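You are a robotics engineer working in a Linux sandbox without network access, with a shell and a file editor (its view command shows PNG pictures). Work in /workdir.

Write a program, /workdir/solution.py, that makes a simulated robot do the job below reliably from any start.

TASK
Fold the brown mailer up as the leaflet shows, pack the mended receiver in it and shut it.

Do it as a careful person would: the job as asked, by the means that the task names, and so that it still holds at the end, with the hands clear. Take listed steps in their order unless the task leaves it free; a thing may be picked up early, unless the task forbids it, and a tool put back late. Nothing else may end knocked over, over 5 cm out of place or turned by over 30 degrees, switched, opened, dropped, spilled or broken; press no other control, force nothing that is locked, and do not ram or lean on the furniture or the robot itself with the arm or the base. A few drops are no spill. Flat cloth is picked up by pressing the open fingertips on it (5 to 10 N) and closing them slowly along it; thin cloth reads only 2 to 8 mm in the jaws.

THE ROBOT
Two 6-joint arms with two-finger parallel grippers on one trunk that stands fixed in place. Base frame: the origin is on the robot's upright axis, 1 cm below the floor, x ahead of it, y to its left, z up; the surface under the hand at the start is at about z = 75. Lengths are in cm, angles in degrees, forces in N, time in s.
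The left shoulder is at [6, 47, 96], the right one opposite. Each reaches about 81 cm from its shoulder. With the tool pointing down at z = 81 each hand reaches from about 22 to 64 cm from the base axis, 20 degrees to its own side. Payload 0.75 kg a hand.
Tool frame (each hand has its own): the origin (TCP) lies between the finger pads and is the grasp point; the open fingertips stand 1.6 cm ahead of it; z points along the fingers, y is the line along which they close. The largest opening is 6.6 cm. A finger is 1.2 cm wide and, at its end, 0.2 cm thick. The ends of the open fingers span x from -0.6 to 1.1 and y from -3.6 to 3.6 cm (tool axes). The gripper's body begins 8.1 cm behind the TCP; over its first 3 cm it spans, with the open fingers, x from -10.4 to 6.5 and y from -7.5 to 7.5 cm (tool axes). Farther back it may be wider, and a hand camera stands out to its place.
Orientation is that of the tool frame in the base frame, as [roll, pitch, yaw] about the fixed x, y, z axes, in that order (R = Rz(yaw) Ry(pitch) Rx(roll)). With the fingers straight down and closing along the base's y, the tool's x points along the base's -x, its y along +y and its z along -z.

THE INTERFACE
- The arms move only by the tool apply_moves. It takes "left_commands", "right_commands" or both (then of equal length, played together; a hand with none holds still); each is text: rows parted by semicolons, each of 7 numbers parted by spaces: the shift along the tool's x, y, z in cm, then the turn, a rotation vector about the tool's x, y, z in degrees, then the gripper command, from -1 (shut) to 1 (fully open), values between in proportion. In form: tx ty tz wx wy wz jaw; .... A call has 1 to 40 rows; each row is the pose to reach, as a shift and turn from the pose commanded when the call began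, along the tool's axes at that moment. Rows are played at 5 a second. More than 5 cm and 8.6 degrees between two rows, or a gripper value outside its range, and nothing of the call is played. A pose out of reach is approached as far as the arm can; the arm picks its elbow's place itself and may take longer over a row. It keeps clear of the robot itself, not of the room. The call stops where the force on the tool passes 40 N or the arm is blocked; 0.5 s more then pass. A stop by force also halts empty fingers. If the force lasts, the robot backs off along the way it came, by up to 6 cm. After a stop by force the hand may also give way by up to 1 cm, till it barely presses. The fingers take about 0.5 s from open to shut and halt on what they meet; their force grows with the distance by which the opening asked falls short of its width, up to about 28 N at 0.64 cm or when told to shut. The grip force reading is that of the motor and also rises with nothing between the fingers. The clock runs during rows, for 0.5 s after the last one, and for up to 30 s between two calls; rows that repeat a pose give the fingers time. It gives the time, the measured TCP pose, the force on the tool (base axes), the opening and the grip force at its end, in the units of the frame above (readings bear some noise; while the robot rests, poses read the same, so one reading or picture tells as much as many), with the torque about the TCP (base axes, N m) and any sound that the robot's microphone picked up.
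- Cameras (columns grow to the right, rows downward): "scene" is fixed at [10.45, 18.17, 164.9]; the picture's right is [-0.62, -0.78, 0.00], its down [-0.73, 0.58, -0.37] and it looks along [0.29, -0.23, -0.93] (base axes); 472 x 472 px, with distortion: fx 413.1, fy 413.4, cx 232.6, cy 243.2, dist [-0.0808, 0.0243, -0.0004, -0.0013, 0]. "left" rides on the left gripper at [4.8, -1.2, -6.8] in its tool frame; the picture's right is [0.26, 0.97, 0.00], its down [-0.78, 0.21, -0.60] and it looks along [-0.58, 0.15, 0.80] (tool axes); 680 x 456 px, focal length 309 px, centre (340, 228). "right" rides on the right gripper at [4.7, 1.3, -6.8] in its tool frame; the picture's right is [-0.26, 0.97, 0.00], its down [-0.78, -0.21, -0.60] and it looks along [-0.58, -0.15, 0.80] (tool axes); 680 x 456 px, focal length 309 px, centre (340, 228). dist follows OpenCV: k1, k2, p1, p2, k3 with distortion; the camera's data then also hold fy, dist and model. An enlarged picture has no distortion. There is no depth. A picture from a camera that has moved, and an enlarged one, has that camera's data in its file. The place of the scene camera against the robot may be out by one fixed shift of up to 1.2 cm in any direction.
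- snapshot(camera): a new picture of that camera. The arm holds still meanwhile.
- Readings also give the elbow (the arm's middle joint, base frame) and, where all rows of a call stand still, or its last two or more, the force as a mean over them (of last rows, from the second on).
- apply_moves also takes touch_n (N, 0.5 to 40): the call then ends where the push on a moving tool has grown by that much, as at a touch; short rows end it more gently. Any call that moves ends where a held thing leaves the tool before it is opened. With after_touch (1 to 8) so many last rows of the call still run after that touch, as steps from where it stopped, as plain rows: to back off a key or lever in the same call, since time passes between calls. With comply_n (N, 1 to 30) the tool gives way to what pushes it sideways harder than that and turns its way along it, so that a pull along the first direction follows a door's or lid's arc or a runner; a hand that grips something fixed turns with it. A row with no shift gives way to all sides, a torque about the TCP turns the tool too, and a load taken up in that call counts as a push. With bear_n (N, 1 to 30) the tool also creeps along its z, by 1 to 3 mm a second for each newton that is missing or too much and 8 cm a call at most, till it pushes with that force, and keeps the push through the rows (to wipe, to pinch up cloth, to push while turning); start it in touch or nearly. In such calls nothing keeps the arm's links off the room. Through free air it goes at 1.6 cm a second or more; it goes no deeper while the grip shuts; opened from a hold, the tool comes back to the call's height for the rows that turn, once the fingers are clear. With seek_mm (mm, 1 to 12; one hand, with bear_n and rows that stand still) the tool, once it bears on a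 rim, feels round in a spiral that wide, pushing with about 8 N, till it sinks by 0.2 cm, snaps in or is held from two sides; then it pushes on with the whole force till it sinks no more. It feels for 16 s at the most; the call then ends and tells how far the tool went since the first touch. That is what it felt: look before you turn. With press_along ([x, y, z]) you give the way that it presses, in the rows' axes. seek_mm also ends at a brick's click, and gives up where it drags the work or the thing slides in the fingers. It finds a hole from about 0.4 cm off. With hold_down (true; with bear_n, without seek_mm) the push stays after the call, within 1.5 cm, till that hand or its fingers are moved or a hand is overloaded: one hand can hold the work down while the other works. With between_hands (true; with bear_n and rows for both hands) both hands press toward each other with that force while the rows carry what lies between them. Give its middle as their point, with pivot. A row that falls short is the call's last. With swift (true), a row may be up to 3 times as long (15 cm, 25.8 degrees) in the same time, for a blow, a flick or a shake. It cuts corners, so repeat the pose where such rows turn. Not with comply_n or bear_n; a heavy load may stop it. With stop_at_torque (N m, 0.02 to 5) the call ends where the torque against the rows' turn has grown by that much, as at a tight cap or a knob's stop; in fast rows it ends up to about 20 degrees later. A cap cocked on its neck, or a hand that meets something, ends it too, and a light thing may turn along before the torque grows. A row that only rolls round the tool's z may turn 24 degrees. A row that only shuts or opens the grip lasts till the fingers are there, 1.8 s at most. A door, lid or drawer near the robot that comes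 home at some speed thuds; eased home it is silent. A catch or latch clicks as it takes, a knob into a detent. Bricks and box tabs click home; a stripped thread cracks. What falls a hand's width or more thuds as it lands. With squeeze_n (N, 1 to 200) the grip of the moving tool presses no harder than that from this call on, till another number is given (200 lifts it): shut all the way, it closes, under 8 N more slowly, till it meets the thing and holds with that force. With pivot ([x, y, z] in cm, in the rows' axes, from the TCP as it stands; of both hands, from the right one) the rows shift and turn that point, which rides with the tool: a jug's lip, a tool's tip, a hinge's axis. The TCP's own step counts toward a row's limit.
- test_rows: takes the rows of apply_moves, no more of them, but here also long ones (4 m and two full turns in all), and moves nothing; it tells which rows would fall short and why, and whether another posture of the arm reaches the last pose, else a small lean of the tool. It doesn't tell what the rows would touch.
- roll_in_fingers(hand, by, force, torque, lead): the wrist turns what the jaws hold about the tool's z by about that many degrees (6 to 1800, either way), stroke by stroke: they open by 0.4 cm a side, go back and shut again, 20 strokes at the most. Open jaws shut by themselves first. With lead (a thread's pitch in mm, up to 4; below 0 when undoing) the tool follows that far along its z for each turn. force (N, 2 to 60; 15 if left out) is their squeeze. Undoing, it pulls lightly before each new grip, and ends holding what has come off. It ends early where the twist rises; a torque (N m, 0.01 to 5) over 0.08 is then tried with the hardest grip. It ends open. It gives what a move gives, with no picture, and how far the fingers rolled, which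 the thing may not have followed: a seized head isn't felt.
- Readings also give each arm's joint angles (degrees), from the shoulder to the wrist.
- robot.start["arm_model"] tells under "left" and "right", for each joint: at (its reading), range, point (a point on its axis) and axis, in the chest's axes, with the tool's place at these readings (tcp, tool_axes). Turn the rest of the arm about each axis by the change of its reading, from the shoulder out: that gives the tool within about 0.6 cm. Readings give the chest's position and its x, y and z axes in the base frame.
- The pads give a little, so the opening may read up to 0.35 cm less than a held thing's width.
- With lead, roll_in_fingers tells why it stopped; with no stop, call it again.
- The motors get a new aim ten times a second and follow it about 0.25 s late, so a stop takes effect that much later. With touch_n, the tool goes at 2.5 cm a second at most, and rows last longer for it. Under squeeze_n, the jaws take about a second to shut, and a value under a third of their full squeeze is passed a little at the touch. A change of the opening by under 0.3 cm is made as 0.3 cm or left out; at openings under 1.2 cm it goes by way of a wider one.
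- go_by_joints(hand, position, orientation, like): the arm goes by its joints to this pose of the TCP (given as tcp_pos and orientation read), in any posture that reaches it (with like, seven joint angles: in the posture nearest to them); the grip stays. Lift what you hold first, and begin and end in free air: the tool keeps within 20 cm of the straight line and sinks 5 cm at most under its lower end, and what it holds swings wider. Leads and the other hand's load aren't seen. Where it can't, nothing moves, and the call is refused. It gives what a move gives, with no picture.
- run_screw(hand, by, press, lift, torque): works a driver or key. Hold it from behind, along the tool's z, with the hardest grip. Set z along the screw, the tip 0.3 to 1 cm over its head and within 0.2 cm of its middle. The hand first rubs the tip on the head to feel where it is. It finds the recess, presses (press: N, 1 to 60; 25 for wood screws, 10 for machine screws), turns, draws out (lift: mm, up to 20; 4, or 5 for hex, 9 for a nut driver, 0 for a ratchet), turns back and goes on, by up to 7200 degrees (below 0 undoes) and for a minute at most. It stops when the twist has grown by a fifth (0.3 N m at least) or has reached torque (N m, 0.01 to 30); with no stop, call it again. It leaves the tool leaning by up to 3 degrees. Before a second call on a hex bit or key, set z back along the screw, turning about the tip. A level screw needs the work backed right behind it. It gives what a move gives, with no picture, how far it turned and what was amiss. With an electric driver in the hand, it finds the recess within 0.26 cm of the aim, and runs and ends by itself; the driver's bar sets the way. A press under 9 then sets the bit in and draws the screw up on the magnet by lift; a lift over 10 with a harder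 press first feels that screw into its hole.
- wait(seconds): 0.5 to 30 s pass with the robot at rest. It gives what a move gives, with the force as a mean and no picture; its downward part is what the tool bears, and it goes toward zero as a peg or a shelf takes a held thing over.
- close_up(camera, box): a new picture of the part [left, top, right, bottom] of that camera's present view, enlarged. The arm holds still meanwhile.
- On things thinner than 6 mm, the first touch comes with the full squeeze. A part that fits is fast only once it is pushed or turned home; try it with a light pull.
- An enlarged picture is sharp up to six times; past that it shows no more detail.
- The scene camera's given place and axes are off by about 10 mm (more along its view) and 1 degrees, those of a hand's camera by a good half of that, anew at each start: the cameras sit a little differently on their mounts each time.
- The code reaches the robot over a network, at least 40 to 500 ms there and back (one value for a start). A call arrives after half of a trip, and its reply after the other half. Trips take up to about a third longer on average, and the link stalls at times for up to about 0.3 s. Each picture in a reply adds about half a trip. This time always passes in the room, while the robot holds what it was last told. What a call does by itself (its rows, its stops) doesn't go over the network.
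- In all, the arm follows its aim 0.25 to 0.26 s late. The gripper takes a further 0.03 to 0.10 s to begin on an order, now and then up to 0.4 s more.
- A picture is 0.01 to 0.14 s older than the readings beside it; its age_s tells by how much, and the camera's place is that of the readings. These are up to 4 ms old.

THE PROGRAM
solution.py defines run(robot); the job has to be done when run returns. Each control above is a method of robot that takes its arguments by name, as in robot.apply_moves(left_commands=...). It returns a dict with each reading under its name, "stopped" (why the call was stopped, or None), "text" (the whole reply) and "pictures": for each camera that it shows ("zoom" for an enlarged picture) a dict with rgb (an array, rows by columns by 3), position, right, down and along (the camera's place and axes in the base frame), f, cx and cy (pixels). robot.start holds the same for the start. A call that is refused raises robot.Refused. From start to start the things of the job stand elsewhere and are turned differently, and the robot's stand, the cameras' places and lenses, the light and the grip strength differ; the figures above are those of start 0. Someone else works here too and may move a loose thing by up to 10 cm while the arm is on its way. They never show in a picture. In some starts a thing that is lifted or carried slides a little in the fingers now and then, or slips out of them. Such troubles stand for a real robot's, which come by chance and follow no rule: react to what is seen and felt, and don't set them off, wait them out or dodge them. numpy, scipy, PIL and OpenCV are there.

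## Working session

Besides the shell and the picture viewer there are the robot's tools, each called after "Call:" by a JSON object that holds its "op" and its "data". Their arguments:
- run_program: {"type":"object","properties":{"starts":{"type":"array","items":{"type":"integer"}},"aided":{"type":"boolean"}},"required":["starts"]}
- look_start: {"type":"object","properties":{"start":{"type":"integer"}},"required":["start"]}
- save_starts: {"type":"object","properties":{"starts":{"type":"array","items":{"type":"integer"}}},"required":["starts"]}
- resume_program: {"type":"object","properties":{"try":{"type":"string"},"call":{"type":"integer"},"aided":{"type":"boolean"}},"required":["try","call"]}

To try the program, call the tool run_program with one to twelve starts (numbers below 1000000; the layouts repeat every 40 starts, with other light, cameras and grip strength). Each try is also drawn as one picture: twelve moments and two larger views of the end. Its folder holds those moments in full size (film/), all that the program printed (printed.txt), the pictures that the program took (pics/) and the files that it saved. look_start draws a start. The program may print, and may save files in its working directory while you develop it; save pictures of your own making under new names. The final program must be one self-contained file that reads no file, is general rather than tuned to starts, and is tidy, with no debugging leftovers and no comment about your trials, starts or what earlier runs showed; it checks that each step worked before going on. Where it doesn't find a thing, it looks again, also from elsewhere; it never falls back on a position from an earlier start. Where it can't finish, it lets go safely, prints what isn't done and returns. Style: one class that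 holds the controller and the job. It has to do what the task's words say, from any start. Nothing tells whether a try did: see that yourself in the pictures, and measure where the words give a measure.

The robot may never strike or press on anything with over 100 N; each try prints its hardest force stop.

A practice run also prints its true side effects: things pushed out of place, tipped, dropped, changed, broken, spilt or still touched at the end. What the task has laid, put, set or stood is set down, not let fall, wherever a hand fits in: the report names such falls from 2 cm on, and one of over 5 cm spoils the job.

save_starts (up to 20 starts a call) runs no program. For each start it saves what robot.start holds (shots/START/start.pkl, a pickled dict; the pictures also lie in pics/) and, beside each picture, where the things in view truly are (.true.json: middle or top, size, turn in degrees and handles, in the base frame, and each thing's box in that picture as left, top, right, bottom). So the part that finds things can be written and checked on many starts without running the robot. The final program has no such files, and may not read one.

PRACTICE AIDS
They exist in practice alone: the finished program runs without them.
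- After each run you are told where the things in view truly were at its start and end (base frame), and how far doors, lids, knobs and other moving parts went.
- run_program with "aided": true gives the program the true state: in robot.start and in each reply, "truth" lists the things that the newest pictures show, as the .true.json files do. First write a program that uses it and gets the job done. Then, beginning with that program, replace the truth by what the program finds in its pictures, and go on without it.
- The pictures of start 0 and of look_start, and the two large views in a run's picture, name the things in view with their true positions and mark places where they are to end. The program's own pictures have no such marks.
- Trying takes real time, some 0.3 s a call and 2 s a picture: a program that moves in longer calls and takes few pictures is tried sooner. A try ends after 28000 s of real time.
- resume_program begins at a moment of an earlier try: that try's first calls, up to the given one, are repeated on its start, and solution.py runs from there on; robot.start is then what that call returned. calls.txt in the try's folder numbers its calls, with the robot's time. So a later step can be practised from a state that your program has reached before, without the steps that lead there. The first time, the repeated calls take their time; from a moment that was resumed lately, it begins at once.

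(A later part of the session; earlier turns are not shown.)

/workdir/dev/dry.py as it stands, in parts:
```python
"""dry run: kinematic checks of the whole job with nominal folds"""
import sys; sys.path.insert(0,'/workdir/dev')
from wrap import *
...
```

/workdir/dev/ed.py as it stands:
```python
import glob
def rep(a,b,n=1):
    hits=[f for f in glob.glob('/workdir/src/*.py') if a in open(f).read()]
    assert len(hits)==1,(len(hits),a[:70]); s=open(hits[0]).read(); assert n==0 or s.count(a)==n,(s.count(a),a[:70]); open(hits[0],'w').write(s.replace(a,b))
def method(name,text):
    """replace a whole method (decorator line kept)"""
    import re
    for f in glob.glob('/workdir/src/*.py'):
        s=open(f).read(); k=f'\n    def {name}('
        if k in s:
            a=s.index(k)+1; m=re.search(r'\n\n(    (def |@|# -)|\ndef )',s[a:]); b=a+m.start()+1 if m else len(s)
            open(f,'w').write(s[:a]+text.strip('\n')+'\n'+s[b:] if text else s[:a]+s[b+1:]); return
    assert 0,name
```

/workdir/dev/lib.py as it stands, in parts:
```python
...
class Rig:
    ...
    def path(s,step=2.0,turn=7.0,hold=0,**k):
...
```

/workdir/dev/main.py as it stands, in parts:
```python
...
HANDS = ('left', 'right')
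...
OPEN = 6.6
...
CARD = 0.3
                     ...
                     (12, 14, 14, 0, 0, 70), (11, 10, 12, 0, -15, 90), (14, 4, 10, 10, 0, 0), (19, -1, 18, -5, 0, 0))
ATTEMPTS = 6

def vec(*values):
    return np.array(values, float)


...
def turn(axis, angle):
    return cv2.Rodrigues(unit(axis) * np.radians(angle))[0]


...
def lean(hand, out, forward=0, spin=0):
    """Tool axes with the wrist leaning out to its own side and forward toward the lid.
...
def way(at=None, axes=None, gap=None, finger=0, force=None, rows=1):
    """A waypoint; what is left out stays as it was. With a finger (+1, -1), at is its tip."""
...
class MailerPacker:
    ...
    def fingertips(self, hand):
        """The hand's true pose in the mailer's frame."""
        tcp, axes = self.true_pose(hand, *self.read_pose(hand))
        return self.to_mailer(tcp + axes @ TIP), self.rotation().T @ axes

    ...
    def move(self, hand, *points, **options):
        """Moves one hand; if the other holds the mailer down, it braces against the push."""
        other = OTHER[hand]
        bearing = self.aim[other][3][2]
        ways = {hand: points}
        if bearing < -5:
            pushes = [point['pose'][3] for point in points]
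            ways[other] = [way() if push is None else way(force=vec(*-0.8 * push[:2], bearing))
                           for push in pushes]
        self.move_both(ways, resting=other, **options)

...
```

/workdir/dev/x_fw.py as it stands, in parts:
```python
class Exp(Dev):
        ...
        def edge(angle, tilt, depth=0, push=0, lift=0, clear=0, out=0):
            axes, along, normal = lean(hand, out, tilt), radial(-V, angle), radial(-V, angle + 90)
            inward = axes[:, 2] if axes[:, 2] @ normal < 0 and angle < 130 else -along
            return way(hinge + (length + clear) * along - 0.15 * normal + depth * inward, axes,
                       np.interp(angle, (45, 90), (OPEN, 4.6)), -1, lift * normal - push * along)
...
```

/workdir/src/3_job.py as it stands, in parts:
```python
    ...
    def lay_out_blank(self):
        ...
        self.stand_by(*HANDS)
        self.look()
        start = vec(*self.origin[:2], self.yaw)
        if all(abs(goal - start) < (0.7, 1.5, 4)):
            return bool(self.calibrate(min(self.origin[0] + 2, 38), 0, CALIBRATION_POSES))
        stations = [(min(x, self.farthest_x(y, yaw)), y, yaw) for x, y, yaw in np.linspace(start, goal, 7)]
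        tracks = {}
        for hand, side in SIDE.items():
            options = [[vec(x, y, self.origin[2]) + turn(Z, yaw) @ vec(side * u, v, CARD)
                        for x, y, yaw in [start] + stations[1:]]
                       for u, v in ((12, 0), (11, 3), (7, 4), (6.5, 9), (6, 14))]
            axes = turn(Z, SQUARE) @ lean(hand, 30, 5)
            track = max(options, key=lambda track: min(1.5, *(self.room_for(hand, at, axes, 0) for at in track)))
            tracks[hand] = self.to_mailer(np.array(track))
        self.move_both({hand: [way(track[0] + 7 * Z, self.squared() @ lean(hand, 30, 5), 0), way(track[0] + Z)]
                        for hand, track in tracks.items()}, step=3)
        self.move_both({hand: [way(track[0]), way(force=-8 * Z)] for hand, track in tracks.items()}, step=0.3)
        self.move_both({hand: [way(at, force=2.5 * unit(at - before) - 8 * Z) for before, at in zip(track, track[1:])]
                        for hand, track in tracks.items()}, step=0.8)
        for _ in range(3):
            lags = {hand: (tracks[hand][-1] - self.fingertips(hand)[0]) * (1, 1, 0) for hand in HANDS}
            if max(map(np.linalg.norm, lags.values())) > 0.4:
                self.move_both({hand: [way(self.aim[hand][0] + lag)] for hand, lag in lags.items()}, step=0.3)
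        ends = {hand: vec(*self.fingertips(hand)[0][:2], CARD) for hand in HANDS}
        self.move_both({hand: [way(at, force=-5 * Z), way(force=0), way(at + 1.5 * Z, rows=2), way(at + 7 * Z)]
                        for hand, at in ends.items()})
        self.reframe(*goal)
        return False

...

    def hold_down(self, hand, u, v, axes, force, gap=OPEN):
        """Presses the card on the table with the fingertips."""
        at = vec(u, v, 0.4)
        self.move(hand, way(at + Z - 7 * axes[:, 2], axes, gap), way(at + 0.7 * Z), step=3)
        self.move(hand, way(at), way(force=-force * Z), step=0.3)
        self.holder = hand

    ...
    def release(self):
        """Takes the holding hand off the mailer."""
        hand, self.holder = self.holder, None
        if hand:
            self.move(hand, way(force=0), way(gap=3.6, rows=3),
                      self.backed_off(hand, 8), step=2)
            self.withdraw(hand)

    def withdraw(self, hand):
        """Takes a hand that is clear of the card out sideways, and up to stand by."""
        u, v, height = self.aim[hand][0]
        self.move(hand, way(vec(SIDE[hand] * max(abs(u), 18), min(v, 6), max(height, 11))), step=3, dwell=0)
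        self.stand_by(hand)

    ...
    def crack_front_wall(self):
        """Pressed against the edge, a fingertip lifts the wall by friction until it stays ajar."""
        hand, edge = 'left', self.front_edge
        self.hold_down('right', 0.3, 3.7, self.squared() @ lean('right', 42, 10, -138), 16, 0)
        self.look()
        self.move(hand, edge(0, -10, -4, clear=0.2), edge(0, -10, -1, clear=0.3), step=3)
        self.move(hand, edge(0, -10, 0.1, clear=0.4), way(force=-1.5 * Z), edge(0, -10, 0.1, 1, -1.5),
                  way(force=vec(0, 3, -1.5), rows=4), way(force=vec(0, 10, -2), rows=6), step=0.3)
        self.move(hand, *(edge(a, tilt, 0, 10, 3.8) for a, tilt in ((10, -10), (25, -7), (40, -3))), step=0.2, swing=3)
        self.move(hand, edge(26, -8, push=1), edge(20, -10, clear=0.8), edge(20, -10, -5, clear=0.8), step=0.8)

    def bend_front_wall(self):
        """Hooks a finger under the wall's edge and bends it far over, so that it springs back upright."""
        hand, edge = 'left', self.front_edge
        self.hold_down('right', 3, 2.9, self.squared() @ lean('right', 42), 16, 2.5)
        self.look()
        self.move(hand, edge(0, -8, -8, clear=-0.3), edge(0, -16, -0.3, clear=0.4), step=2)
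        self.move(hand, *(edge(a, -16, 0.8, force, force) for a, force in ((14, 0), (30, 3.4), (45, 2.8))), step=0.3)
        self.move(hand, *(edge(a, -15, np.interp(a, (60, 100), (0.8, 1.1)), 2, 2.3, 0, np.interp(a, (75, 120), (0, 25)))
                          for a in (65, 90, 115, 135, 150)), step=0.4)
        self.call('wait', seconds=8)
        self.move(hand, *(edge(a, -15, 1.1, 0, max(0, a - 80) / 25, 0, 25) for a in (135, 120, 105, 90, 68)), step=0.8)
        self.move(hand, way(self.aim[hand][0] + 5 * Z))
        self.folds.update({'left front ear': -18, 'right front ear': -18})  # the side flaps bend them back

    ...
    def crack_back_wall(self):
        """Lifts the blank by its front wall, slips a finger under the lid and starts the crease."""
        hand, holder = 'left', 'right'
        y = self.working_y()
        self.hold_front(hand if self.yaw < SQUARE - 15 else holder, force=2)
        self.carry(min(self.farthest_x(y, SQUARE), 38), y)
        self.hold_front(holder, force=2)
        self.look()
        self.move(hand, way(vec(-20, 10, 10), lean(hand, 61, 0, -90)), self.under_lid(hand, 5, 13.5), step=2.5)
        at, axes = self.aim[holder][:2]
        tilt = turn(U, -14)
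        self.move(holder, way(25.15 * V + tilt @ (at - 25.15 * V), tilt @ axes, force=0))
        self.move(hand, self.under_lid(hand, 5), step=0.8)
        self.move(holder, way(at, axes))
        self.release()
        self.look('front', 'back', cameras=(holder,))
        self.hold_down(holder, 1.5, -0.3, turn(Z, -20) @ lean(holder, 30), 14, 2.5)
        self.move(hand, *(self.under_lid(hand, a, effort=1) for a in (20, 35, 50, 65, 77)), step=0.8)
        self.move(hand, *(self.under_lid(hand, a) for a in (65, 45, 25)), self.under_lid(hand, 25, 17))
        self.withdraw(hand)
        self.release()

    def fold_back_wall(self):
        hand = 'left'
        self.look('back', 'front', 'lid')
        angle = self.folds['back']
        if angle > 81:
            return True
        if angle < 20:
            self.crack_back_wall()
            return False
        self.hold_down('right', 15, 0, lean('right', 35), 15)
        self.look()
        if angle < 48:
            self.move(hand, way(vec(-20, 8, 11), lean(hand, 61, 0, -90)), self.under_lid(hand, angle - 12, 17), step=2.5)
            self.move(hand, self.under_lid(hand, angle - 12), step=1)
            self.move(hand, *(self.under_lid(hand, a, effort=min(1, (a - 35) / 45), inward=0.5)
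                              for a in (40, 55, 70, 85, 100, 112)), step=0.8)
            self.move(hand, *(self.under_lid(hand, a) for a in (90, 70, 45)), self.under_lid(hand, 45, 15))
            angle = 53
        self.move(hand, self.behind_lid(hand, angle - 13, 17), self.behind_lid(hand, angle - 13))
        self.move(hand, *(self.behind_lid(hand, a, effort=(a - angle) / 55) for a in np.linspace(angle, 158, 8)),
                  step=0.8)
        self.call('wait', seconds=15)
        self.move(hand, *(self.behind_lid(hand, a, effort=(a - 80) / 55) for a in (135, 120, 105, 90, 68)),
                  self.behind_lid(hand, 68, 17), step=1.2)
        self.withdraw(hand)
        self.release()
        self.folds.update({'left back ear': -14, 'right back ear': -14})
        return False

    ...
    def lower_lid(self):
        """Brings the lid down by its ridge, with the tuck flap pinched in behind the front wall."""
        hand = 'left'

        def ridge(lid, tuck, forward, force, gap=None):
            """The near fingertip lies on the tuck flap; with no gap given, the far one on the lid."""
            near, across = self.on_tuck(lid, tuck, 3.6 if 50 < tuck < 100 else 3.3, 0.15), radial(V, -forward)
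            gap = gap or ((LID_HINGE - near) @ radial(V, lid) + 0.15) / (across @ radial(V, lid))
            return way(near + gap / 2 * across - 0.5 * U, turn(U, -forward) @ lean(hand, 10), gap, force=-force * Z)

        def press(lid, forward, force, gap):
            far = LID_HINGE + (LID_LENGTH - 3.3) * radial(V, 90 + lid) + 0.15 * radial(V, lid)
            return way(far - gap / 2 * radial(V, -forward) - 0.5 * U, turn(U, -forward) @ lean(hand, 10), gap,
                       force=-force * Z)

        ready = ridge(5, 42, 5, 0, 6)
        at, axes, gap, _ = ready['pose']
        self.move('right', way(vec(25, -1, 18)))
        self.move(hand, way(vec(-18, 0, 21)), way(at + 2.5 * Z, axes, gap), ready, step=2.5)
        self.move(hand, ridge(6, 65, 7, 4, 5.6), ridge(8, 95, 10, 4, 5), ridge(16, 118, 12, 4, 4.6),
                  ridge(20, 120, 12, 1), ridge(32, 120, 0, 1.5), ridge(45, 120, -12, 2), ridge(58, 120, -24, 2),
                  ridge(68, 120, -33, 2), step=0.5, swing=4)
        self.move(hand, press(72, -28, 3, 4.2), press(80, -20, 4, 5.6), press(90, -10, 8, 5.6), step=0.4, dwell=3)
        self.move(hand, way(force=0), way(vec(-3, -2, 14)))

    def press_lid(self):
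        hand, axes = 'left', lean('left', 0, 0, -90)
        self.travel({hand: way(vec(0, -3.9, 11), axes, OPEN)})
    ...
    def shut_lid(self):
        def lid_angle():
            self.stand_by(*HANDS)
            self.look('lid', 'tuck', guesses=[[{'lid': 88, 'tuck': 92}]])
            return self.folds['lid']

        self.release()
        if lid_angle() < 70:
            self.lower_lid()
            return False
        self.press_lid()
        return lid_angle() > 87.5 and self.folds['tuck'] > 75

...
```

```bash
cd /workdir && cat > tmp/e.py <<'F'
import sys; sys.path.insert(0,'/workdir/dev')
from ed import *
rep("ATTEMPTS = 6","ATTEMPTS = 8")
rep("way(force=vec(*-0.8 * push[:2], bearing))","way(force=vec(*np.clip(-0.8 * push[:2], -7, 7), bearing))")
rep("way(force=vec(0, 10, -2), rows=6), step=0.3)","way(force=vec(0, 12, -2), rows=5), step=0.3)")
rep("edge(a, tilt, 0, 10, 3.8) for a, tilt in ((10, -10), (25, -7), (40, -3))), step=0.2, swing=3)","edge(a, tilt, 0, push, 3.8) for a, tilt, push in ((10, -10, 12), (25, -7, 12), (40, -3, 10))),\n                  step=0.2, swing=3)")
rep("turn(Z, yaw) @ vec(side * u, v, CARD)\n","turn(Z, yaw) @ vec(side * u, v, CARD + 0.25)\n")
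rep("ends = {hand: vec(*self.fingertips(hand)[0][:2], CARD) for hand in HANDS}","ends = {hand: vec(*self.fingertips(hand)[0][:2], tracks[hand][-1, 2]) for hand in HANDS}")
rep("""                        for hand, track in tracks.items()}, step=0.8)""","""                        for hand, track in tracks.items()}, step=0.5)""")
rep("self.folds['tuck'] > 75","self.folds['tuck'] > 66")
method('hold_down','''
    def hold_down(self, hand, at, axes, force, gap):
        """Presses the mailer on the table with the fingertips."""
        self.move(hand, way(at + Z - 7 * axes[:, 2], axes, gap), way(at + 0.7 * Z), step=3)
        self.move(hand, way(at), way(force=-force * Z), step=0.3)
        self.holder = hand
''')
rep("self.hold_down('right', 0.3, 3.7,","self.hold_down('right', vec(0.3, 3.7, 0.4),")
rep("self.hold_down('right', 3, 2.9,","self.hold_down('right', vec(3, 2.9, 0.4),")
rep("self.hold_down(holder, 1.5, -0.3,","self.hold_down(holder, vec(1.5, -0.3, 0.4),")
rep("self.hold_down('right', 15, 0, lean('right', 35), 15)","self.hold_down('right', vec(15, 0, 0.4), lean('right', 35), 15, OPEN)")
rep("""        ready = ridge(5, 42, 5, 0, 6)
""","""        start = np.clip(self.folds['lid'], -2, 5)
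        ready = ridge(start, 42, 5, 0, 6)
""")
rep("""        self.move('right', way(vec(25, -1, 18)))
        self.move(hand, way(vec(-18, 0, 21))""","""        self.hold_down('right', vec(8, -1.5, 5.75), lean('right', 50, 0, -90), 10, 0)
        self.move(hand, way(vec(-18, 0, 21))""")
rep("ridge(6, 65, 7, 4, 5.6), ridge(8, 95, 10, 4, 5), ridge(16, 118, 12, 4, 4.6),","ridge(start + 1, 65, 7, 4, 5.6), ridge(start + 3, 95, 10, 4, 5), ridge(16, 118, 12, 4, 4.6),")
rep("""        self.move(hand, way(force=0), way(vec(-3, -2, 14)))
""","""        self.move(hand, way(force=0), way(vec(-3, -2, 14)))
        self.withdraw(hand)
        self.release()
""")
F
python3 tmp/e.py; ./dryall; grep -n "hold_down" dev/dry.py
```

```text
back wall crack_back_wall r body 1.2
back wall hold_down r body 1.2
back wall hold_front r body 1.5
front wall bend_front_wall l body 1.1
left back ear hold_front r body 1.0
left front ear sweep_ear l body 1.2
left side wall latch_side_wall dummy/rail 0.2
mailer out lay_out_blank r body 0.2
receiver pack_receiver r body 1.1
receiver aside pick_receiver r wheels -0.6
right front ear sweep_ear r body 1.0
right side wall latch_side_wall dummy/rail -0.1
right wing fold_wing r wheels -0.1
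```

```bash
cd /workdir && ./build dev "resume='111_start14/step15'"
```

```text
(no output)
```

Call:
{"op": "resume_program", "data": {"try": "111_start14", "call": 331, "aided": true}}

```text
start 14: the program ran to its end; ended at 984 s after 21 calls; force stops 0; side effects: none; picture: runs/112_start14/film.png
truly, at the start (base frame, cm): brown mailer middle [30.8, 15.1, 73.6], turned -91.0 degrees; mended receiver middle [40.1, -16.4, 74.6], turned -59.0 degrees; brown mailer inside top [31.2, 15.1, 73.7], turned -91.0 degrees; brown mailer right inner wall middle [30.6, -1.8, 73.6], turned to -0.0 degrees (shut 90.0, open 0.0); brown mailer right wall top middle [30.6, 1.1, 73.6], turned to -0.0 degrees (shut 90.0, open 0.0); brown mailer right outer wall middle [30.7, 4.1, 73.6], turned to -0.0 degrees (shut 90.0, open 0.0); brown mailer right back ear middle [38.3, 4.8, 73.6], turned to 0.0 degrees (shut 90.0, open 0.0); brown mailer left back ear middle [38.6, 25.2, 73.6], turned to 0.0 degrees (shut 90.0, open 0.0); brown mailer left wall top middle [31.0, 29.1, 73.6], turned to -0.0 degrees (shut 90.0, open 0.0); brown mailer left outer wall middle [31.0, 26.1, 73.6], turned to -0.0 degrees (shut 90.0, open 0.0); brown mailer left inner wall middle [31.0, 32.0, 73.6], turned to -0.0 degrees (shut 90.0, open 0.0); brown mailer right lid wing middle [46.2, 5.8, 73.6], turned to 0.0 degrees (shut 90.0, open 0.0); brown mailer right front ear middle [23.0, 5.0, 73.6], turned to -0.0 degrees (shut 90.0, open 0.0); brown mailer left lid wing middle [46.5, 24.0, 73.6], turned to 0.0 degrees (shut 90.0, open 0.0); brown mailer back wall middle [38.6, 15.0, 73.6], turned to -0.0 degrees (shut 90.0, open 0.0); brown mailer left front ear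 middle [23.3, 25.4, 73.6], turned to -0.0 degrees (shut 90.0, open 0.0)
truly, at the end (base frame, cm): brown mailer left wall top middle [37.6, 12.0, 78.9], turned to 90.7 degrees (shut 90.0, open 0.0); brown mailer right wall top middle [37.7, -4.1, 78.9], turned to 94.3 degrees (shut 90.0, open 0.0); brown mailer right outer wall middle [37.7, -4.4, 76.3], turned to 89.5 degrees (shut 90.0, open 0.0); brown mailer left outer wall middle [37.6, 12.3, 76.3], turned to 89.5 degrees (shut 90.0, open 0.0); brown mailer right lid wing middle [37.8, -3.3, 76.7], turned to 89.1 degrees (shut 90.0, open 0.0); brown mailer left lid wing middle [37.7, 11.2, 76.7], turned to 88.8 degrees (shut 90.0, open 0.0); brown mailer left inner wall middle [37.6, 11.6, 76.3], turned to 88.5 degrees (shut 90.0, open 0.0); brown mailer right inner wall middle [37.7, -3.7, 76.3], turned to 84.9 degrees (shut 90.0, open 0.0); brown mailer lid middle [37.7, 4.0, 78.7], turned to 91.5 degrees (shut 90.0, open 0.0); brown mailer front wall middle [32.5, 3.9, 76.2], turned to 89.3 degrees (shut 90.0, open 0.0); brown mailer tuck flap middle [32.8, 3.9, 76.1], turned to 88.0 degrees (shut 90.0, open 0.0); brown mailer back wall middle [42.8, 4.0, 76.3], turned to 91.2 degrees (shut 90.0, open 0.0); racing wheel middle [33.7, -34.9, 77.0], turned -2.0 degrees; racing wheel middle [42.1, -35.2, 77.0], turned -2.0 degrees; wheel board middle [37.6, -38.4, 74.0], turned -92.0 degrees; racing wheel middle [33.4, -41.7, 77.0], turned 178.0 degrees
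truly, parts that move: brown mailer right inner wall turns from 90 (shut) to 0 (open) degrees: -0 at the start, -0 to 108.8 on the way, 84.9 at the end; brown mailer right wall top turns from 90 (shut) to 0 (open) degrees: -0 at the start, -0.5 to 98.2 on the way, 94.3 at the end; brown mailer right outer wall turns from 90 (shut) to 0 (open) degrees: -0 at the start, -0 to 90.3 on the way, 89.5 at the end; brown mailer right back ear turns from 90 (shut) to 0 (open) degrees: 0 at the start, -27.8 to 150.8 on the way, 89.4 at the end; brown mailer left back ear turns from 90 (shut) to 0 (open) degrees: 0 at the start, -27.8 to 148.9 on the way, 89.4 at the end; brown mailer left wall top turns from 90 (shut) to 0 (open) degrees: -0 at the start, -0 to 98.4 on the way, 90.7 at the end; brown mailer left outer wall turns from 90 (shut) to 0 (open) degrees: -0 at the start, -0.1 to 90.4 on the way, 89.5 at the end; brown mailer left inner wall turns from 90 (shut) to 0 (open) degrees: -0 at the start, -0 to 109.8 on the way, 88.5 at the end
The receiver is packed and the mailer is shut.
```

```bash
cd /workdir && V=2 ./lg 112 | grep -v "travel\|withdraw"; ./build dev "resume='111_start21/step15'"
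```

```text
#### runs/112_start14
== 15 shutting the lid n331 clock922 real0
 look 333 at[37.7 3.7 73.3 -89.8] err[0 -.2 -.2 -.8] LID=-2/? tk=54/55 1s
  334 hold_down r[0 0 0]g0.0
  335 hold_down r[-.1 0 -.1]g0.0
  336 lower_lid l[0 -.2 .3]g6.0
  337 lower_lid l[.1 -.5 -.2]g3.7 LID=70 tk=116 lw=88
  338 lower_lid l[-.1 1.4 .9]g5.5 FW=85 LID=79 tk=97
  339 lower_lid l[.2 0 .1]g5.6 FW=89
  342 release r[0 -.1 -.1]g3.6
 look 346 at[37.5 3.7 73.3 -90.2] err[-.2 -.2 -.2 -1.2] LID=79/79 tk=90/? 1s
  348 press_lid l[-.2 -.2 -.4]g6.5 LID=92 tk=88
  349 press_lid l[.2 0 .3]g6.6
 look 352 at[37.5 3.7 73.3 -90.2] err[-.2 -.3 -.2 -1.2] LID=92/92 tk=102/? 1s
END n352 clock983 real60 FW=89 BW=91 LID=92 tk=88 lfe=89 lbe=89 lw=89 lO=90 lT=91 lI=88 rfe=89 rbe=89 rw=89 rO=90 rT=94 rI=85
```

Call:
{"op": "resume_program", "data": {"try": "111_start21", "call": 347, "aided": true}}

```text
start 21: the program ran to its end; ended at 999 s after 21 calls; force stops 0; side effects: none; picture: runs/113_start21/film.png
truly, at the start (base frame, cm): brown mailer middle [37.2, 6.4, 74.3], turned -95.0 degrees; mended receiver middle [53.9, -18.9, 75.3], turned -1.0 degrees; brown mailer inside top [37.6, 6.4, 74.4], turned -95.0 degrees; brown mailer left front ear middle [30.4, 17.2, 74.3], turned to -0.0 degrees (shut 90.0, open 0.0); brown mailer left outer wall middle [38.1, 17.4, 74.3], turned to -0.0 degrees (shut 90.0, open 0.0); brown mailer front wall middle [29.4, 7.1, 74.3], turned to 0.0 degrees (shut 90.0, open 0.0); brown mailer left wall top middle [38.4, 20.3, 74.3], turned to -0.0 degrees (shut 90.0, open 0.0); brown mailer left inner wall middle [38.6, 23.2, 74.3], turned to -0.0 degrees (shut 90.0, open 0.0); brown mailer left back ear middle [45.7, 15.9,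 74.3], turned to 0.0 degrees (shut 90.0, open 0.0); brown mailer back wall middle [45.0, 5.7, 74.3], turned to -0.0 degrees (shut 90.0, open 0.0); brown mailer right front ear middle [28.7, -3.1, 74.3], turned to -0.0 degrees (shut 90.0, open 0.0); brown mailer right outer wall middle [36.3, -4.6, 74.3], turned to -0.0 degrees (shut 90.0, open 0.0); brown mailer right inner wall middle [35.8, -10.4, 74.3], turned to -0.0 degrees (shut 90.0, open 0.0); brown mailer right wall top middle [36.0, -7.5, 74.3], turned to -0.0 degrees (shut 90.0, open 0.0); brown mailer left lid wing middle [53.4, 14.2, 74.3], turned to 0.0 degrees (shut 90.0, open 0.0); brown mailer right back ear middle [44.0, -4.4, 74.3], turned to 0.0 degrees (shut 90.0, open 0.0)
truly, at the end (base frame, cm): brown mailer right wall top middle [37.5, -4.4, 79.6], turned to 87.5 degrees (shut 90.0, open 0.0); brown mailer left wall top middle [36.7, 11.6, 79.6], turned to 91.0 degrees (shut 90.0, open 0.0); brown mailer right outer wall middle [37.5, -4.7, 76.9], turned to 89.5 degrees (shut 90.0, open 0.0); brown mailer left outer wall middle [36.7, 12.0, 76.9], turned to 89.5 degrees (shut 90.0, open 0.0); brown mailer right lid wing middle [37.5, -3.6, 77.4], turned to 88.8 degrees (shut 90.0, open 0.0); brown mailer left lid wing middle [36.8, 10.8, 77.4], turned to 88.8 degrees (shut 90.0, open 0.0); brown mailer right inner wall middle [37.5, -4.0, 77.0], turned to 91.7 degrees (shut 90.0, open 0.0); brown mailer left inner wall middle [36.7, 11.2, 77.0], turned to 88.2 degrees (shut 90.0, open 0.0); brown mailer lid middle [37.1, 3.6, 79.3], turned to 91.5 degrees (shut 90.0, open 0.0); brown mailer front wall middle [31.9, 3.4, 76.9], turned to 89.3 degrees (shut 90.0, open 0.0); brown mailer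 tuck flap middle [32.2, 3.4, 76.8], turned to 88.0 degrees (shut 90.0, open 0.0); brown mailer back wall middle [42.2, 3.9, 76.9], turned to 91.2 degrees (shut 90.0, open 0.0); racing wheel middle [38.1, -38.2, 77.7], turned -4.0 degrees; racing wheel middle [29.7, -37.6, 77.7], turned -4.0 degrees; wheel board middle [33.5, -41.3, 74.7], turned -94.0 degrees; car battery middle [50.7, -38.4, 75.2], turned -94.0 degrees
truly, parts that move: brown mailer left front ear turns from 90 (shut) to 0 (open) degrees: -0 at the start, -37.7 to 149.7 on the way, 89.4 at the end; brown mailer left outer wall turns from 90 (shut) to 0 (open) degrees: -0 at the start, -0 to 90.1 on the way, 89.5 at the end; brown mailer front wall turns from 90 (shut) to 0 (open) degrees: 0 at the start, 0 to 149.1 on the way, 89.3 at the end; brown mailer left wall top turns from 90 (shut) to 0 (open) degrees: -0 at the start, -0 to 98.3 on the way, 91 at the end; brown mailer left inner wall turns from 90 (shut) to 0 (open) degrees: -0 at the start, -0 to 110 on the way, 88.2 at the end; brown mailer left back ear turns from 90 (shut) to 0 (open) degrees: 0 at the start, -28.5 to 149.7 on the way, 89.4 at the end; brown mailer back wall turns from 90 (shut) to 0 (open) degrees: -0 at the start, -0 to 141.6 on the way, 91.2 at the end; brown mailer right front ear turns from 90 (shut) to 0 (open) degrees: -0 at the start, -37.7 to 153.1 on the way, 89.4 at the end
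The receiver is packed and the mailer is shut.
```

```bash
cd /workdir && V=2 ./lg 113 | grep -v "travel\|withdraw"
```

```text
#### runs/113_start21
== 15 shutting the lid n347 clock939 real0
 look 349 at[37.5 3.7 73.9 -88.8] err[0 .2 -.3 .2] LID=-2/? tk=52/53 1s
  350 hold_down r[0 0 0]g0.0
  351 hold_down r[.1 .2 -.1]g0.0
  352 lower_lid l[0 0 -0]g6.0
  353 lower_lid l[.2 -.6 -.1]g3.6 LID=70 tk=117 lw=88
  354 lower_lid l[-.1 1.4 .9]g5.4 FW=84 LID=80 tk=95
  355 lower_lid l[.1 0 0]g5.6 FW=89 tk=98
  358 release r[0 0 .1]g3.6
 look 362 at[36.9 3.8 73.9 -86.2] err[-.2 .2 -.3 .8] LID=80/80 tk=97/98 1s
  364 press_lid l[0 -.3 -.3]g6.6 LID=92 tk=88
  365 press_lid l[.2 -.1 .1]g6.6
 look 368 at[36.9 3.8 73.9 -86.4] err[-.2 .2 -.3 .6] LID=92/92 tk=84/88 1s
END n368 clock998 real47 FW=89 BW=91 LID=92 tk=88 lfe=89 lbe=89 lw=89 lO=90 lT=91 lI=88 rfe=89 rbe=89 rw=89 rO=90 rT=88 rI=92
```

```bash
cd /workdir && cat > tmp/e.py <<'F'
import sys; sys.path.insert(0,'/workdir/dev')
from ed import *
rep("press(72, -28, 3, 4.2), press(80, -20, 4, 5.6), press(90, -10, 8, 5.6)","press(72, -26, 3, 4.2), press(76, -14, 4, 4.6), press(90, -5, 8, 5.4)")
F
python3 tmp/e.py; ./build dev ""
```

```text
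(no output)
```

Call:
{"op": "run_program", "data": {"starts": [55,57,58,59,62,63,64,65,66,67,68,69], "aided": true}}

```text
start 55: the program ran to its end; ended at 1019 s after 352 calls; force stops 0; side effects: none; picture: runs/114_start55/film.png
truly, at the start (base frame, cm): brown mailer middle [38.1, 10.3, 74.3], turned -113.0 degrees; mended receiver middle [52.2, -14.5, 75.3], turned -24.0 degrees; brown mailer inside top [38.4, 10.1, 74.4], turned -113.0 degrees; brown mailer left front ear middle [35.1, 22.7, 74.3], turned to -0.0 degrees (shut 90.0, open 0.0); brown mailer left outer wall middle [42.4, 20.4, 74.3], turned to -0.0 degrees (shut 90.0, open 0.0); brown mailer left wall top middle [43.6, 23.1, 74.3], turned to -0.0 degrees (shut 90.0, open 0.0); brown mailer front wall middle [30.9, 13.4, 74.3], turned to 0.0 degrees (shut 90.0, open 0.0); brown mailer left inner wall middle [44.7, 25.8, 74.3], turned to -0.0 degrees (shut 90.0, open 0.0); brown mailer left back ear middle [49.1, 16.6, 74.3], turned to 0.0 degrees (shut 90.0, open 0.0); brown mailer back wall middle [45.2, 7.2, 74.3], turned to -0.0 degrees (shut 90.0, open 0.0); brown mailer right front ear middle [27.0, 3.9, 74.3], turned to -0.0 degrees (shut 90.0, open 0.0); brown mailer right inner wall middle [31.4, -5.2, 74.3], turned to -0.0 degrees (shut 90.0, open 0.0); brown mailer right outer wall middle [33.7, 0.2, 74.3], turned to -0.0 degrees (shut 90.0, open 0.0); brown mailer right wall top middle [32.5, -2.6, 74.3], turned to -0.0 degrees (shut 90.0, open 0.0); brown mailer left lid wing middle [55.9, 12.5, 74.3], turned to 0.0 degrees (shut 90.0, open 0.0); brown mailer right back ear middle [41.0, -2.1, 74.3], turned to 0.0 degrees (shut 90.0, open 0.0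)
truly, at the end (base frame, cm): brown mailer left wall top middle [37.1, 11.9, 79.6], turned to 91.9 degrees (shut 90.0, open 0.0); brown mailer right wall top middle [37.2, -4.2, 79.5], turned to 94.1 degrees (shut 90.0, open 0.0); brown mailer left outer wall middle [37.1, 12.2, 76.9], turned to 89.5 degrees (shut 90.0, open 0.0); brown mailer right outer wall middle [37.2, -4.5, 76.9], turned to 89.5 degrees (shut 90.0, open 0.0); brown mailer left lid wing middle [37.2, 11.1, 77.4], turned to 88.8 degrees (shut 90.0, open 0.0); brown mailer left inner wall middle [37.2, 11.5, 77.0], turned to 87.3 degrees (shut 90.0, open 0.0); brown mailer right lid wing middle [37.3, -3.4, 77.4], turned to 88.8 degrees (shut 90.0, open 0.0); brown mailer right inner wall middle [37.2, -3.8, 76.9], turned to 85.1 degrees (shut 90.0, open 0.0); brown mailer lid middle [37.2, 3.8, 79.3], turned to 91.5 degrees (shut 90.0, open 0.0); brown mailer front wall middle [32.0, 3.8, 76.9], turned to 89.3 degrees (shut 90.0, open 0.0); brown mailer tuck flap middle [32.3, 3.8, 76.8], turned to 88.0 degrees (shut 90.0, open 0.0); brown mailer back wall middle [42.3, 3.8, 76.9], turned to 91.2 degrees (shut 90.0, open 0.0); racing wheel middle [37.1, -35.7, 77.7], turned -1.0 degrees; racing wheel middle [45.5, -35.8, 77.7], turned -1.0 degrees; wheel board middle [41.2, -39.2, 74.7], turned -91.0 degrees; car battery middle [58.1, -35.2, 75.2], turned -91.0 degrees
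truly, parts that move: brown mailer left front ear turns from 90 (shut) to 0 (open) degrees: -0 at the start, -26.9 to 152.4 on the way, 89.4 at the end; brown mailer left outer wall turns from 90 (shut) to 0 (open) degrees: -0 at the start, -0 to 90.4 on the way, 89.5 at the end; brown mailer left wall top turns from 90 (shut) to 0 (open) degrees: -0 at the start, -0 to 98.3 on the way, 91.9 at the end; brown mailer front wall turns from 90 (shut) to 0 (open) degrees: 0 at the start, 0 to 145.9 on the way, 89.3 at the end; brown mailer left inner wall turns from 90 (shut) to 0 (open) degrees: -0 at the start, -0 to 109.2 on the way, 87.3 at the end; brown mailer left back ear turns from 90 (shut) to 0 (open) degrees: 0 at the start, -27.8 to 147.2 on the way, 89.4 at the end; brown mailer back wall turns from 90 (shut) to 0 (open) degrees: -0 at the start, -0 to 148.1 on the way, 91.2 at the end; brown mailer right front ear turns from 90 (shut) to 0 (open) degrees: -0 at the start, -26.9 to 152.9 on the way, 89.4 at the end
The receiver is packed and the mailer is shut.

start 57: the program ran to its end; ended at 1271 s after 449 calls; force stops 0; side effects: none; picture: runs/114_start57/film.png
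truly, at the start (base frame, cm): brown mailer middle [37.3, 1.2, 73.6], turned -65.0 degrees; mended receiver middle [35.2, -26.5, 74.6], turned 86.0 degrees; brown mailer inside top [37.7, 1.3, 73.7], turned -65.0 degrees; brown mailer left outer wall middle [32.7, 11.1, 73.6], turned to -0.0 degrees (shut 90.0, open 0.0); brown mailer front wall middle [30.3, -2.1, 73.6], turned to 0.0 degrees (shut 90.0, open 0.0); brown mailer left front ear middle [26.1, 7.2, 73.6], turned to -0.0 degrees (shut 90.0, open 0.0); brown mailer left wall top middle [31.5, 13.9, 73.6], turned to -0.0 degrees (shut 90.0, open 0.0); brown mailer left back ear middle [40.0, 13.6, 73.6], turned to 0.0 degrees (shut 90.0, open 0.0); brown mailer back wall middle [44.4, 4.4, 73.6], turned to -0.0 degrees (shut 90.0, open 0.0); brown mailer left inner wall middle [30.3, 16.5, 73.6], turned to -0.0 degrees (shut 90.0, open 0.0); brown mailer right front ear middle [34.7, -11.3, 73.6], turned to -0.0 degrees (shut 90.0, open 0.0); brown mailer right inner wall middle [44.4, -14.2, 73.6], turned to -0.0 degrees (shut 90.0, open 0.0); brown mailer right wall top middle [43.2, -11.5, 73.6], turned to -0.0 degrees (shut 90.0, open 0.0); brown mailer right outer wall middle [42.0, -8.8, 73.6], turned to -0.0 degrees (shut 90.0, open 0.0); brown mailer left lid wing middle [47.6, 15.9, 73.6], turned to 0.0 degrees (shut 90.0, open 0.0); brown mailer lid middle [51.4, 7.6, 73.6], turned to -0.0 degrees (shut 90.0, open 0.0)
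truly, at the end (base frame, cm): brown mailer middle [26.2, 7.2, 73.6], turned -99.0 degrees; mended receiver middle [26.7, 7.1, 74.9], turned -99.0 degrees; brown mailer right lid wing middle [27.7, -1.0, 83.6], turned to 68.1 degrees (shut 90.0, open 0.0); brown mailer left lid wing middle [29.9, 14.1, 83.6], turned to 85.4 degrees (shut 90.0, open 0.0); brown mailer left wall top middle [27.4, 15.1, 78.9], turned to 86.9 degrees (shut 90.0, open 0.0); brown mailer tuck flap middle [27.9, 7.0, 89.6], turned to 59.7 degrees (shut 90.0, open 0.0); brown mailer right wall top middle [25.0, -0.7, 78.8], turned to 94.0 degrees (shut 90.0, open 0.0); brown mailer lid middle [30.6, 6.5, 83.8], turned to 7.8 degrees (shut 90.0, open 0.0); brown mailer left outer wall middle [27.5, 15.5, 76.2], turned to 89.5 degrees (shut 90.0, open 0.0); brown mailer left inner wall middle [27.4, 14.8, 76.3], turned to 92.3 degrees (shut 90.0, open 0.0); brown mailer right outer wall middle [25.0, -1.1, 76.2], turned to 89.5 degrees (shut 90.0, open 0.0); brown mailer left front ear middle [24.6, 15.6, 76.1], turned to 89.4 degrees (shut 90.0, open 0.0); brown mailer right inner wall middle [25.1, -0.3, 76.2], turned to 85.2 degrees (shut 90.0, open 0.0); brown mailer right front ear middle [22.1, -0.3, 76.1], turned to 89.4 degrees (shut 90.0, open 0.0); brown mailer back wall middle [31.3, 6.4, 76.2], turned to 90.0 degrees (shut 90.0, open 0.0); brown mailer front wall middle [21.1, 8.0, 76.2], turned to 89.9 degrees (shut 90.0, open 0.0)
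truly, parts that move: brown mailer left outer wall turns from 90 (shut) to 0 (open) degrees: -0 at the start, -0 to 90.4 on the way, 89.5 at the end; brown mailer front wall turns from 90 (shut) to 0 (open) degrees: 0 at the start, 0 to 150.7 on the way, 89.9 at the end; brown mailer left front ear turns from 90 (shut) to 0 (open) degrees: -0 at the start, -44.4 to 153.3 on the way, 89.4 at the end; brown mailer left wall top turns from 90 (shut) to 0 (open) degrees: -0 at the start, -0.2 to 98.3 on the way, 86.9 at the end; brown mailer left back ear turns from 90 (shut) to 0 (open) degrees: 0 at the start, -29.4 to 151.8 on the way, 89.4 at the end; brown mailer back wall turns from 90 (shut) to 0 (open) degrees: -0 at the start, -0 to 148.6 on the way, 90 at the end; brown mailer left inner wall turns from 90 (shut) to 0 (open) degrees: -0 at the start, -0 to 109.7 on the way, 92.3 at the end; brown mailer right front ear turns from 90 (shut) to 0 (open) degrees: -0 at the start, -44.4 to 149.1 on the way, 89.4 at the end
shutting the lid: a pose was out of reach
shutting the lid: a pose was out of reach
shutting the lid: a pose was out of reach
shutting the lid: a pose was out of reach
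shutting the lid: a pose was out of reach
shutting the lid: a pose was out of reach
Not done: shutting the lid

start 58: the program ran to its end; ended at 1073 s after 383 calls; force stops 0; side effects: none; picture: runs/114_start58/film.png
truly, at the start (base frame, cm): brown mailer middle [26.7, 5.7, 74.8], turned -82.0 degrees; mended receiver middle [33.2, -16.9, 75.8], turned 178.0 degrees; brown mailer inside top [27.1, 5.8, 74.9], turned -82.0 degrees; brown mailer left back ear middle [32.9, 17.0, 74.8], turned to 0.0 degrees (shut 90.0, open 0.0); brown mailer left outer wall middle [25.2, 16.6, 74.8], turned to -0.0 degrees (shut 90.0, open 0.0); brown mailer left wall top middle [24.7, 19.6, 74.8], turned to -0.0 degrees (shut 90.0, open 0.0); brown mailer back wall middle [34.5, 6.9, 74.8], turned to -0.0 degrees (shut 90.0, open 0.0); brown mailer left lid wing middle [40.8, 17.0, 74.8], turned to 0.0 degrees (shut 90.0, open 0.0); brown mailer left inner wall middle [24.3, 22.5, 74.8], turned to -0.0 degrees (shut 90.0, open 0.0); brown mailer lid middle [42.0, 8.0, 74.8], turned to -0.0 degrees (shut 90.0, open 0.0); brown mailer left front ear middle [17.7, 14.8, 74.8], turned to -0.0 degrees (shut 90.0, open 0.0); brown mailer right inner wall middle [29.2, -11.0, 74.8], turned to -0.0 degrees (shut 90.0, open 0.0); brown mailer front wall middle [19.1, 4.6, 74.8], turned to 0.0 degrees (shut 90.0, open 0.0); brown mailer right wall top middle [28.7, -8.1, 74.8], turned to -0.0 degrees (shut 90.0, open 0.0); brown mailer tuck flap middle [49.2, 9.0, 74.8], turned to -0.0 degrees (shut 90.0, open 0.0); brown mailer right outer wall middle [28.3, -5.1, 74.8], turned to -0.0 degrees (shut 90.0, open 0.0)
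truly, at the end (base frame, cm): brown mailer left wall top middle [37.6, 12.1, 80.2], turned to 80.6 degrees (shut 90.0, open 0.0); brown mailer right wall top middle [37.5, -3.9, 80.1], turned to 91.2 degrees (shut 90.0, open 0.0); brown mailer left outer wall middle [37.6, 12.4, 77.5], turned to 89.5 degrees (shut 90.0, open 0.0); brown mailer right outer wall middle [37.5, -4.3, 77.5], turned to 89.5 degrees (shut 90.0, open 0.0); brown mailer left lid wing middle [37.7, 11.3, 78.0], turned to 88.8 degrees (shut 90.0, open 0.0); brown mailer left inner wall middle [37.6, 11.7, 77.6], turned to 98.5 degrees (shut 90.0, open 0.0); brown mailer right lid wing middle [37.6, -3.2, 78.0], turned to 88.8 degrees (shut 90.0, open 0.0); brown mailer right inner wall middle [37.5, -3.6, 77.5], turned to 88.0 degrees (shut 90.0, open 0.0); brown mailer lid middle [37.6, 4.1, 79.9], turned to 91.5 degrees (shut 90.0, open 0.0); brown mailer front wall middle [32.4, 4.1, 77.4], turned to 89.3 degrees (shut 90.0, open 0.0); brown mailer tuck flap middle [32.7, 4.1, 77.3], turned to 88.0 degrees (shut 90.0, open 0.0); brown mailer back wall middle [42.7, 4.1, 77.5], turned to 91.2 degrees (shut 90.0, open 0.0); racing wheel middle [35.0, -35.9, 78.2], turned -4.0 degrees; racing wheel middle [26.6, -35.4, 78.2], turned -4.0 degrees; car battery middle [47.6, -35.9, 75.7], turned -94.0 degrees; wheel board middle [30.5, -39.0, 75.2], turned -94.0 degrees
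truly, parts that move: brown mailer left back ear turns from 90 (shut) to 0 (open) degrees: 0 at the start, -29.6 to 153.4 on the way, 89.5 at the end; brown mailer left outer wall turns from 90 (shut) to 0 (open) degrees: -0 at the start, -0 to 90.4 on the way, 89.5 at the end; brown mailer left wall top turns from 90 (shut) to 0 (open) degrees: -0 at the start, -0 to 98.3 on the way, 80.6 at the end; brown mailer back wall turns from 90 (shut) to 0 (open) degrees: -0 at the start, -0 to 148.7 on the way, 91.2 at the end; brown mailer left lid wing turns from 90 (shut) to 0 (open) degrees: 0 at the start, -18.8 to 144.8 on the way, 88.8 at the end; brown mailer left inner wall turns from 90 (shut) to 0 (open) degrees: -0 at the start, -0 to 113 on the way, 98.5 at the end; brown mailer lid turns from 90 (shut) to 0 (open) degrees: -0 at the start, -6.3 to 91.5 on the way, 91.5 at the end; brown mailer left front ear turns from 90 (shut) to 0 (open) degrees: -0 at the start, -27.9 to 151.6 on the way, 89.4 at the end
putting the receiver aside: the receiver is no longer where it was
The receiver is packed and the mailer is shut.

start 59: the program ran to its end; ended at 1106 s after 339 calls; force stops 0; side effects: none; picture: runs/114_start59/film.png
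truly, at the start (base frame, cm): brown mailer middle [33.2, 13.9, 74.2], turned -98.0 degrees; mended receiver middle [45.5, -12.1, 75.3], turned 173.0 degrees; brown mailer inside top [33.6, 13.9, 74.4], turned -98.0 degrees; brown mailer right inner wall middle [30.8, -2.8, 74.2], turned to -0.0 degrees (shut 90.0, open 0.0); brown mailer right wall top middle [31.2, 0.1, 74.2], turned to -0.0 degrees (shut 90.0, open 0.0); brown mailer left wall top middle [35.3, 27.7, 74.2], turned to -0.0 degrees (shut 90.0, open 0.0); brown mailer right outer wall middle [31.6, 3.0, 74.2], turned to -0.0 degrees (shut 90.0, open 0.0); brown mailer left outer wall middle [34.8, 24.8, 74.2], turned to -0.0 degrees (shut 90.0, open 0.0); brown mailer right back ear middle [39.3, 2.7, 74.2], turned to 0.0 degrees (shut 90.0, open 0.0); brown mailer left back ear middle [42.3, 22.9, 74.2], turned to 0.0 degrees (shut 90.0, open 0.0); brown mailer left inner wall middle [35.7, 30.6, 74.2], turned to -0.0 degrees (shut 90.0, open 0.0); brown mailer left front ear middle [27.1, 25.1, 74.2], turned to -0.0 degrees (shut 90.0, open 0.0); brown mailer left lid wing middle [49.9, 20.7, 74.2], turned to 0.0 degrees (shut 90.0, open 0.0); brown mailer right lid wing middle [47.3, 2.6, 74.2], turned to 0.0 degrees (shut 90.0, open 0.0); brown mailer right front ear middle [24.2, 4.9, 74.2], turned to -0.0 degrees (shut 90.0, open 0.0); brown mailer back wall middle [41.0, 12.8, 74.2], turned to -0.0 degrees (shut 90.0, open 0.0)
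truly, at the end (base frame, cm): brown mailer left wall top middle [37.2, 11.7, 79.6], turned to 83.6 degrees (shut 90.0, open 0.0); brown mailer right wall top middle [37.2, -4.4, 79.6], turned to 88.0 degrees (shut 90.0, open 0.0); brown mailer left outer wall middle [37.2, 12.0, 76.9], turned to 89.5 degrees (shut 90.0, open 0.0); brown mailer right outer wall middle [37.2, -4.7, 76.9], turned to 89.5 degrees (shut 90.0, open 0.0); brown mailer left lid wing middle [37.3, 10.9, 77.4], turned to 88.8 degrees (shut 90.0, open 0.0); brown mailer right lid wing middle [37.3, -3.6, 77.4], turned to 88.8 degrees (shut 90.0, open 0.0); brown mailer left inner wall middle [37.2, 11.3, 77.1], turned to 95.5 degrees (shut 90.0, open 0.0); brown mailer right inner wall middle [37.2, -4.0, 77.0], turned to 91.2 degrees (shut 90.0, open 0.0); brown mailer lid middle [37.3, 3.6, 79.3], turned to 91.5 degrees (shut 90.0, open 0.0); racing wheel middle [32.2, -32.4, 77.7], turned -2.0 degrees; racing wheel middle [40.6, -32.6, 77.7], turned -2.0 degrees; brown mailer front wall middle [32.0, 3.6, 76.9], turned to 89.3 degrees (shut 90.0, open 0.0); brown mailer tuck flap middle [32.3, 3.6, 76.8], turned to 88.0 degrees (shut 90.0, open 0.0); brown mailer back wall middle [42.3, 3.7, 76.9], turned to 91.2 degrees (shut 90.0, open 0.0); wheel board middle [36.2, -35.9, 74.7], turned -91.0 degrees; racing wheel middle [40.4, -39.4, 77.7], turned 179.0 degrees
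truly, parts that move: brown mailer right inner wall turns from 90 (shut) to 0 (open) degrees: -0 at the start, -0 to 108.7 on the way, 91.2 at the end; brown mailer right wall top turns from 90 (shut) to 0 (open) degrees: -0 at the start, -0.5 to 98.2 on the way, 88 at the end; brown mailer left wall top turns from 90 (shut) to 0 (open) degrees: -0 at the start, -0 to 98.6 on the way, 83.6 at the end; brown mailer right outer wall turns from 90 (shut) to 0 (open) degrees: -0 at the start, -0 to 90.4 on the way, 89.5 at the end; brown mailer left outer wall turns from 90 (shut) to 0 (open) degrees: -0 at the start, -0 to 90.1 on the way, 89.5 at the end; brown mailer right back ear turns from 90 (shut) to 0 (open) degrees: 0 at the start, -28 to 154.9 on the way, 89.4 at the end; brown mailer left back ear turns from 90 (shut) to 0 (open) degrees: 0 at the start, -28 to 146.5 on the way, 89.4 at the end; brown mailer left inner wall turns from 90 (shut) to 0 (open) degrees: -0 at the start, -0 to 108.2 on the way, 95.5 at the end
The receiver is packed and the mailer is shut.

start 62: the program ran to its end; ended at 1135 s after 390 calls; force stops 0; side effects: none; picture: runs/114_start62/film.png
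truly, at the start (base frame, cm): brown mailer middle [29.6, -5.9, 74.0], turned -72.0 degrees; mended receiver middle [43.2, -19.3, 75.1], turned -158.0 degrees; brown mailer inside top [30.0, -5.7, 74.2], turned -72.0 degrees; brown mailer right inner wall middle [34.8, -21.9, 74.0], turned to -0.0 degrees (shut 90.0, open 0.0); racing wheel middle [34.9, -46.6, 77.5], turned -2.0 degrees; brown mailer right wall top middle [33.9, -19.2, 74.0], turned to -0.0 degrees (shut 90.0, open 0.0); car battery middle [47.6, -46.3, 75.0], turned -92.0 degrees; brown mailer right back ear middle [40.0, -13.3, 74.0], turned to 0.0 degrees (shut 90.0, open 0.0); brown mailer right outer wall middle [33.0, -16.3, 74.0], turned to -0.0 degrees (shut 90.0, open 0.0); racing wheel middle [26.6, -46.2, 77.5], turned -2.0 degrees; brown mailer right lid wing middle [47.2, -9.8, 74.0], turned to 0.0 degrees (shut 90.0, open 0.0); brown mailer left outer wall middle [26.3, 4.6, 74.0], turned to -0.0 degrees (shut 90.0, open 0.0); brown mailer left back ear middle [33.8, 6.2, 74.0], turned to 0.0 degrees (shut 90.0, open 0.0); brown mailer left wall top middle [25.4, 7.5, 74.0], turned to -0.0 degrees (shut 90.0, open 0.0); racing wheel middle [34.7, -53.4, 77.5], turned 178.0 degrees; brown mailer right front ear middle [25.4, -17.9, 74.0], turned to -0.0 degrees (shut 90.0, open 0.0)
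truly, at the end (base frame, cm): brown mailer right wall top middle [37.0, -4.8, 79.3], turned to 91.2 degrees (shut 90.0, open 0.0); brown mailer left wall top middle [36.8, 11.3, 79.4], turned to 88.4 degrees (shut 90.0, open 0.0); brown mailer right outer wall middle [37.0, -5.1, 76.7], turned to 89.5 degrees (shut 90.0, open 0.0); brown mailer right lid wing middle [37.1, -4.0, 77.2], turned to 88.8 degrees (shut 90.0, open 0.0); brown mailer left outer wall middle [36.8, 11.6, 76.7], turned to 89.5 degrees (shut 90.0, open 0.0); brown mailer right inner wall middle [37.0, -4.4, 76.8], turned to 88.0 degrees (shut 90.0, open 0.0); brown mailer left lid wing middle [36.9, 10.5, 77.2], turned to 88.8 degrees (shut 90.0, open 0.0); brown mailer left inner wall middle [36.8, 10.9, 76.8], turned to 90.8 degrees (shut 90.0, open 0.0); brown mailer lid middle [36.9, 3.2, 79.1], turned to 91.5 degrees (shut 90.0, open 0.0); brown mailer front wall middle [31.7, 3.2, 76.7], turned to 89.3 degrees (shut 90.0, open 0.0); brown mailer tuck flap middle [32.0, 3.2, 76.6], turned to 88.0 degrees (shut 90.0, open 0.0); brown mailer back wall middle [42.0, 3.3, 76.7], turned to 91.2 degrees (shut 90.0, open 0.0); racing wheel middle [26.6, -46.2, 77.5], turned -2.0 degrees; leaflet middle [68.3, -1.8, 87.2], turned -92.0 degrees; car battery middle [47.6, -46.3, 75.0], turned -92.0 degrees; wheel board middle [30.5, -49.8, 74.5], turned -92.0 degrees
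truly, parts that move: brown mailer right inner wall turns from 90 (shut) to 0 (open) degrees: -0 at the start, -0 to 105.2 on the way, 88 at the end; brown mailer right wall top turns from 90 (shut) to 0 (open) degrees: -0 at the start, -0.6 to 98 on the way, 91.2 at the end; brown mailer right back ear turns from 90 (shut) to 0 (open) degrees: 0 at the start, -29.1 to 154.6 on the way, 89.4 at the end; brown mailer right outer wall turns from 90 (shut) to 0 (open) degrees: -0 at the start, -0 to 90.5 on the way, 89.5 at the end; brown mailer right lid wing turns from 90 (shut) to 0 (open) degrees: 0 at the start, 0 to 140.2 on the way, 88.8 at the end; brown mailer left outer wall turns from 90 (shut) to 0 (open) degrees: -0 at the start, -0 to 90.4 on the way, 89.5 at the end; brown mailer left back ear turns from 90 (shut) to 0 (open) degrees: 0 at the start, -29.1 to 151.9 on the way, 89.4 at the end; brown mailer left wall top turns from 90 (shut) to 0 (open) degrees: -0 at the start, -0 to 98.3 on the way, 88.4 at the end
The receiver is packed and the mailer is shut.

start 63: the program ran to its end; ended at 1142 s after 388 calls; force stops 0; side effects: none; picture: runs/114_start63/film.png
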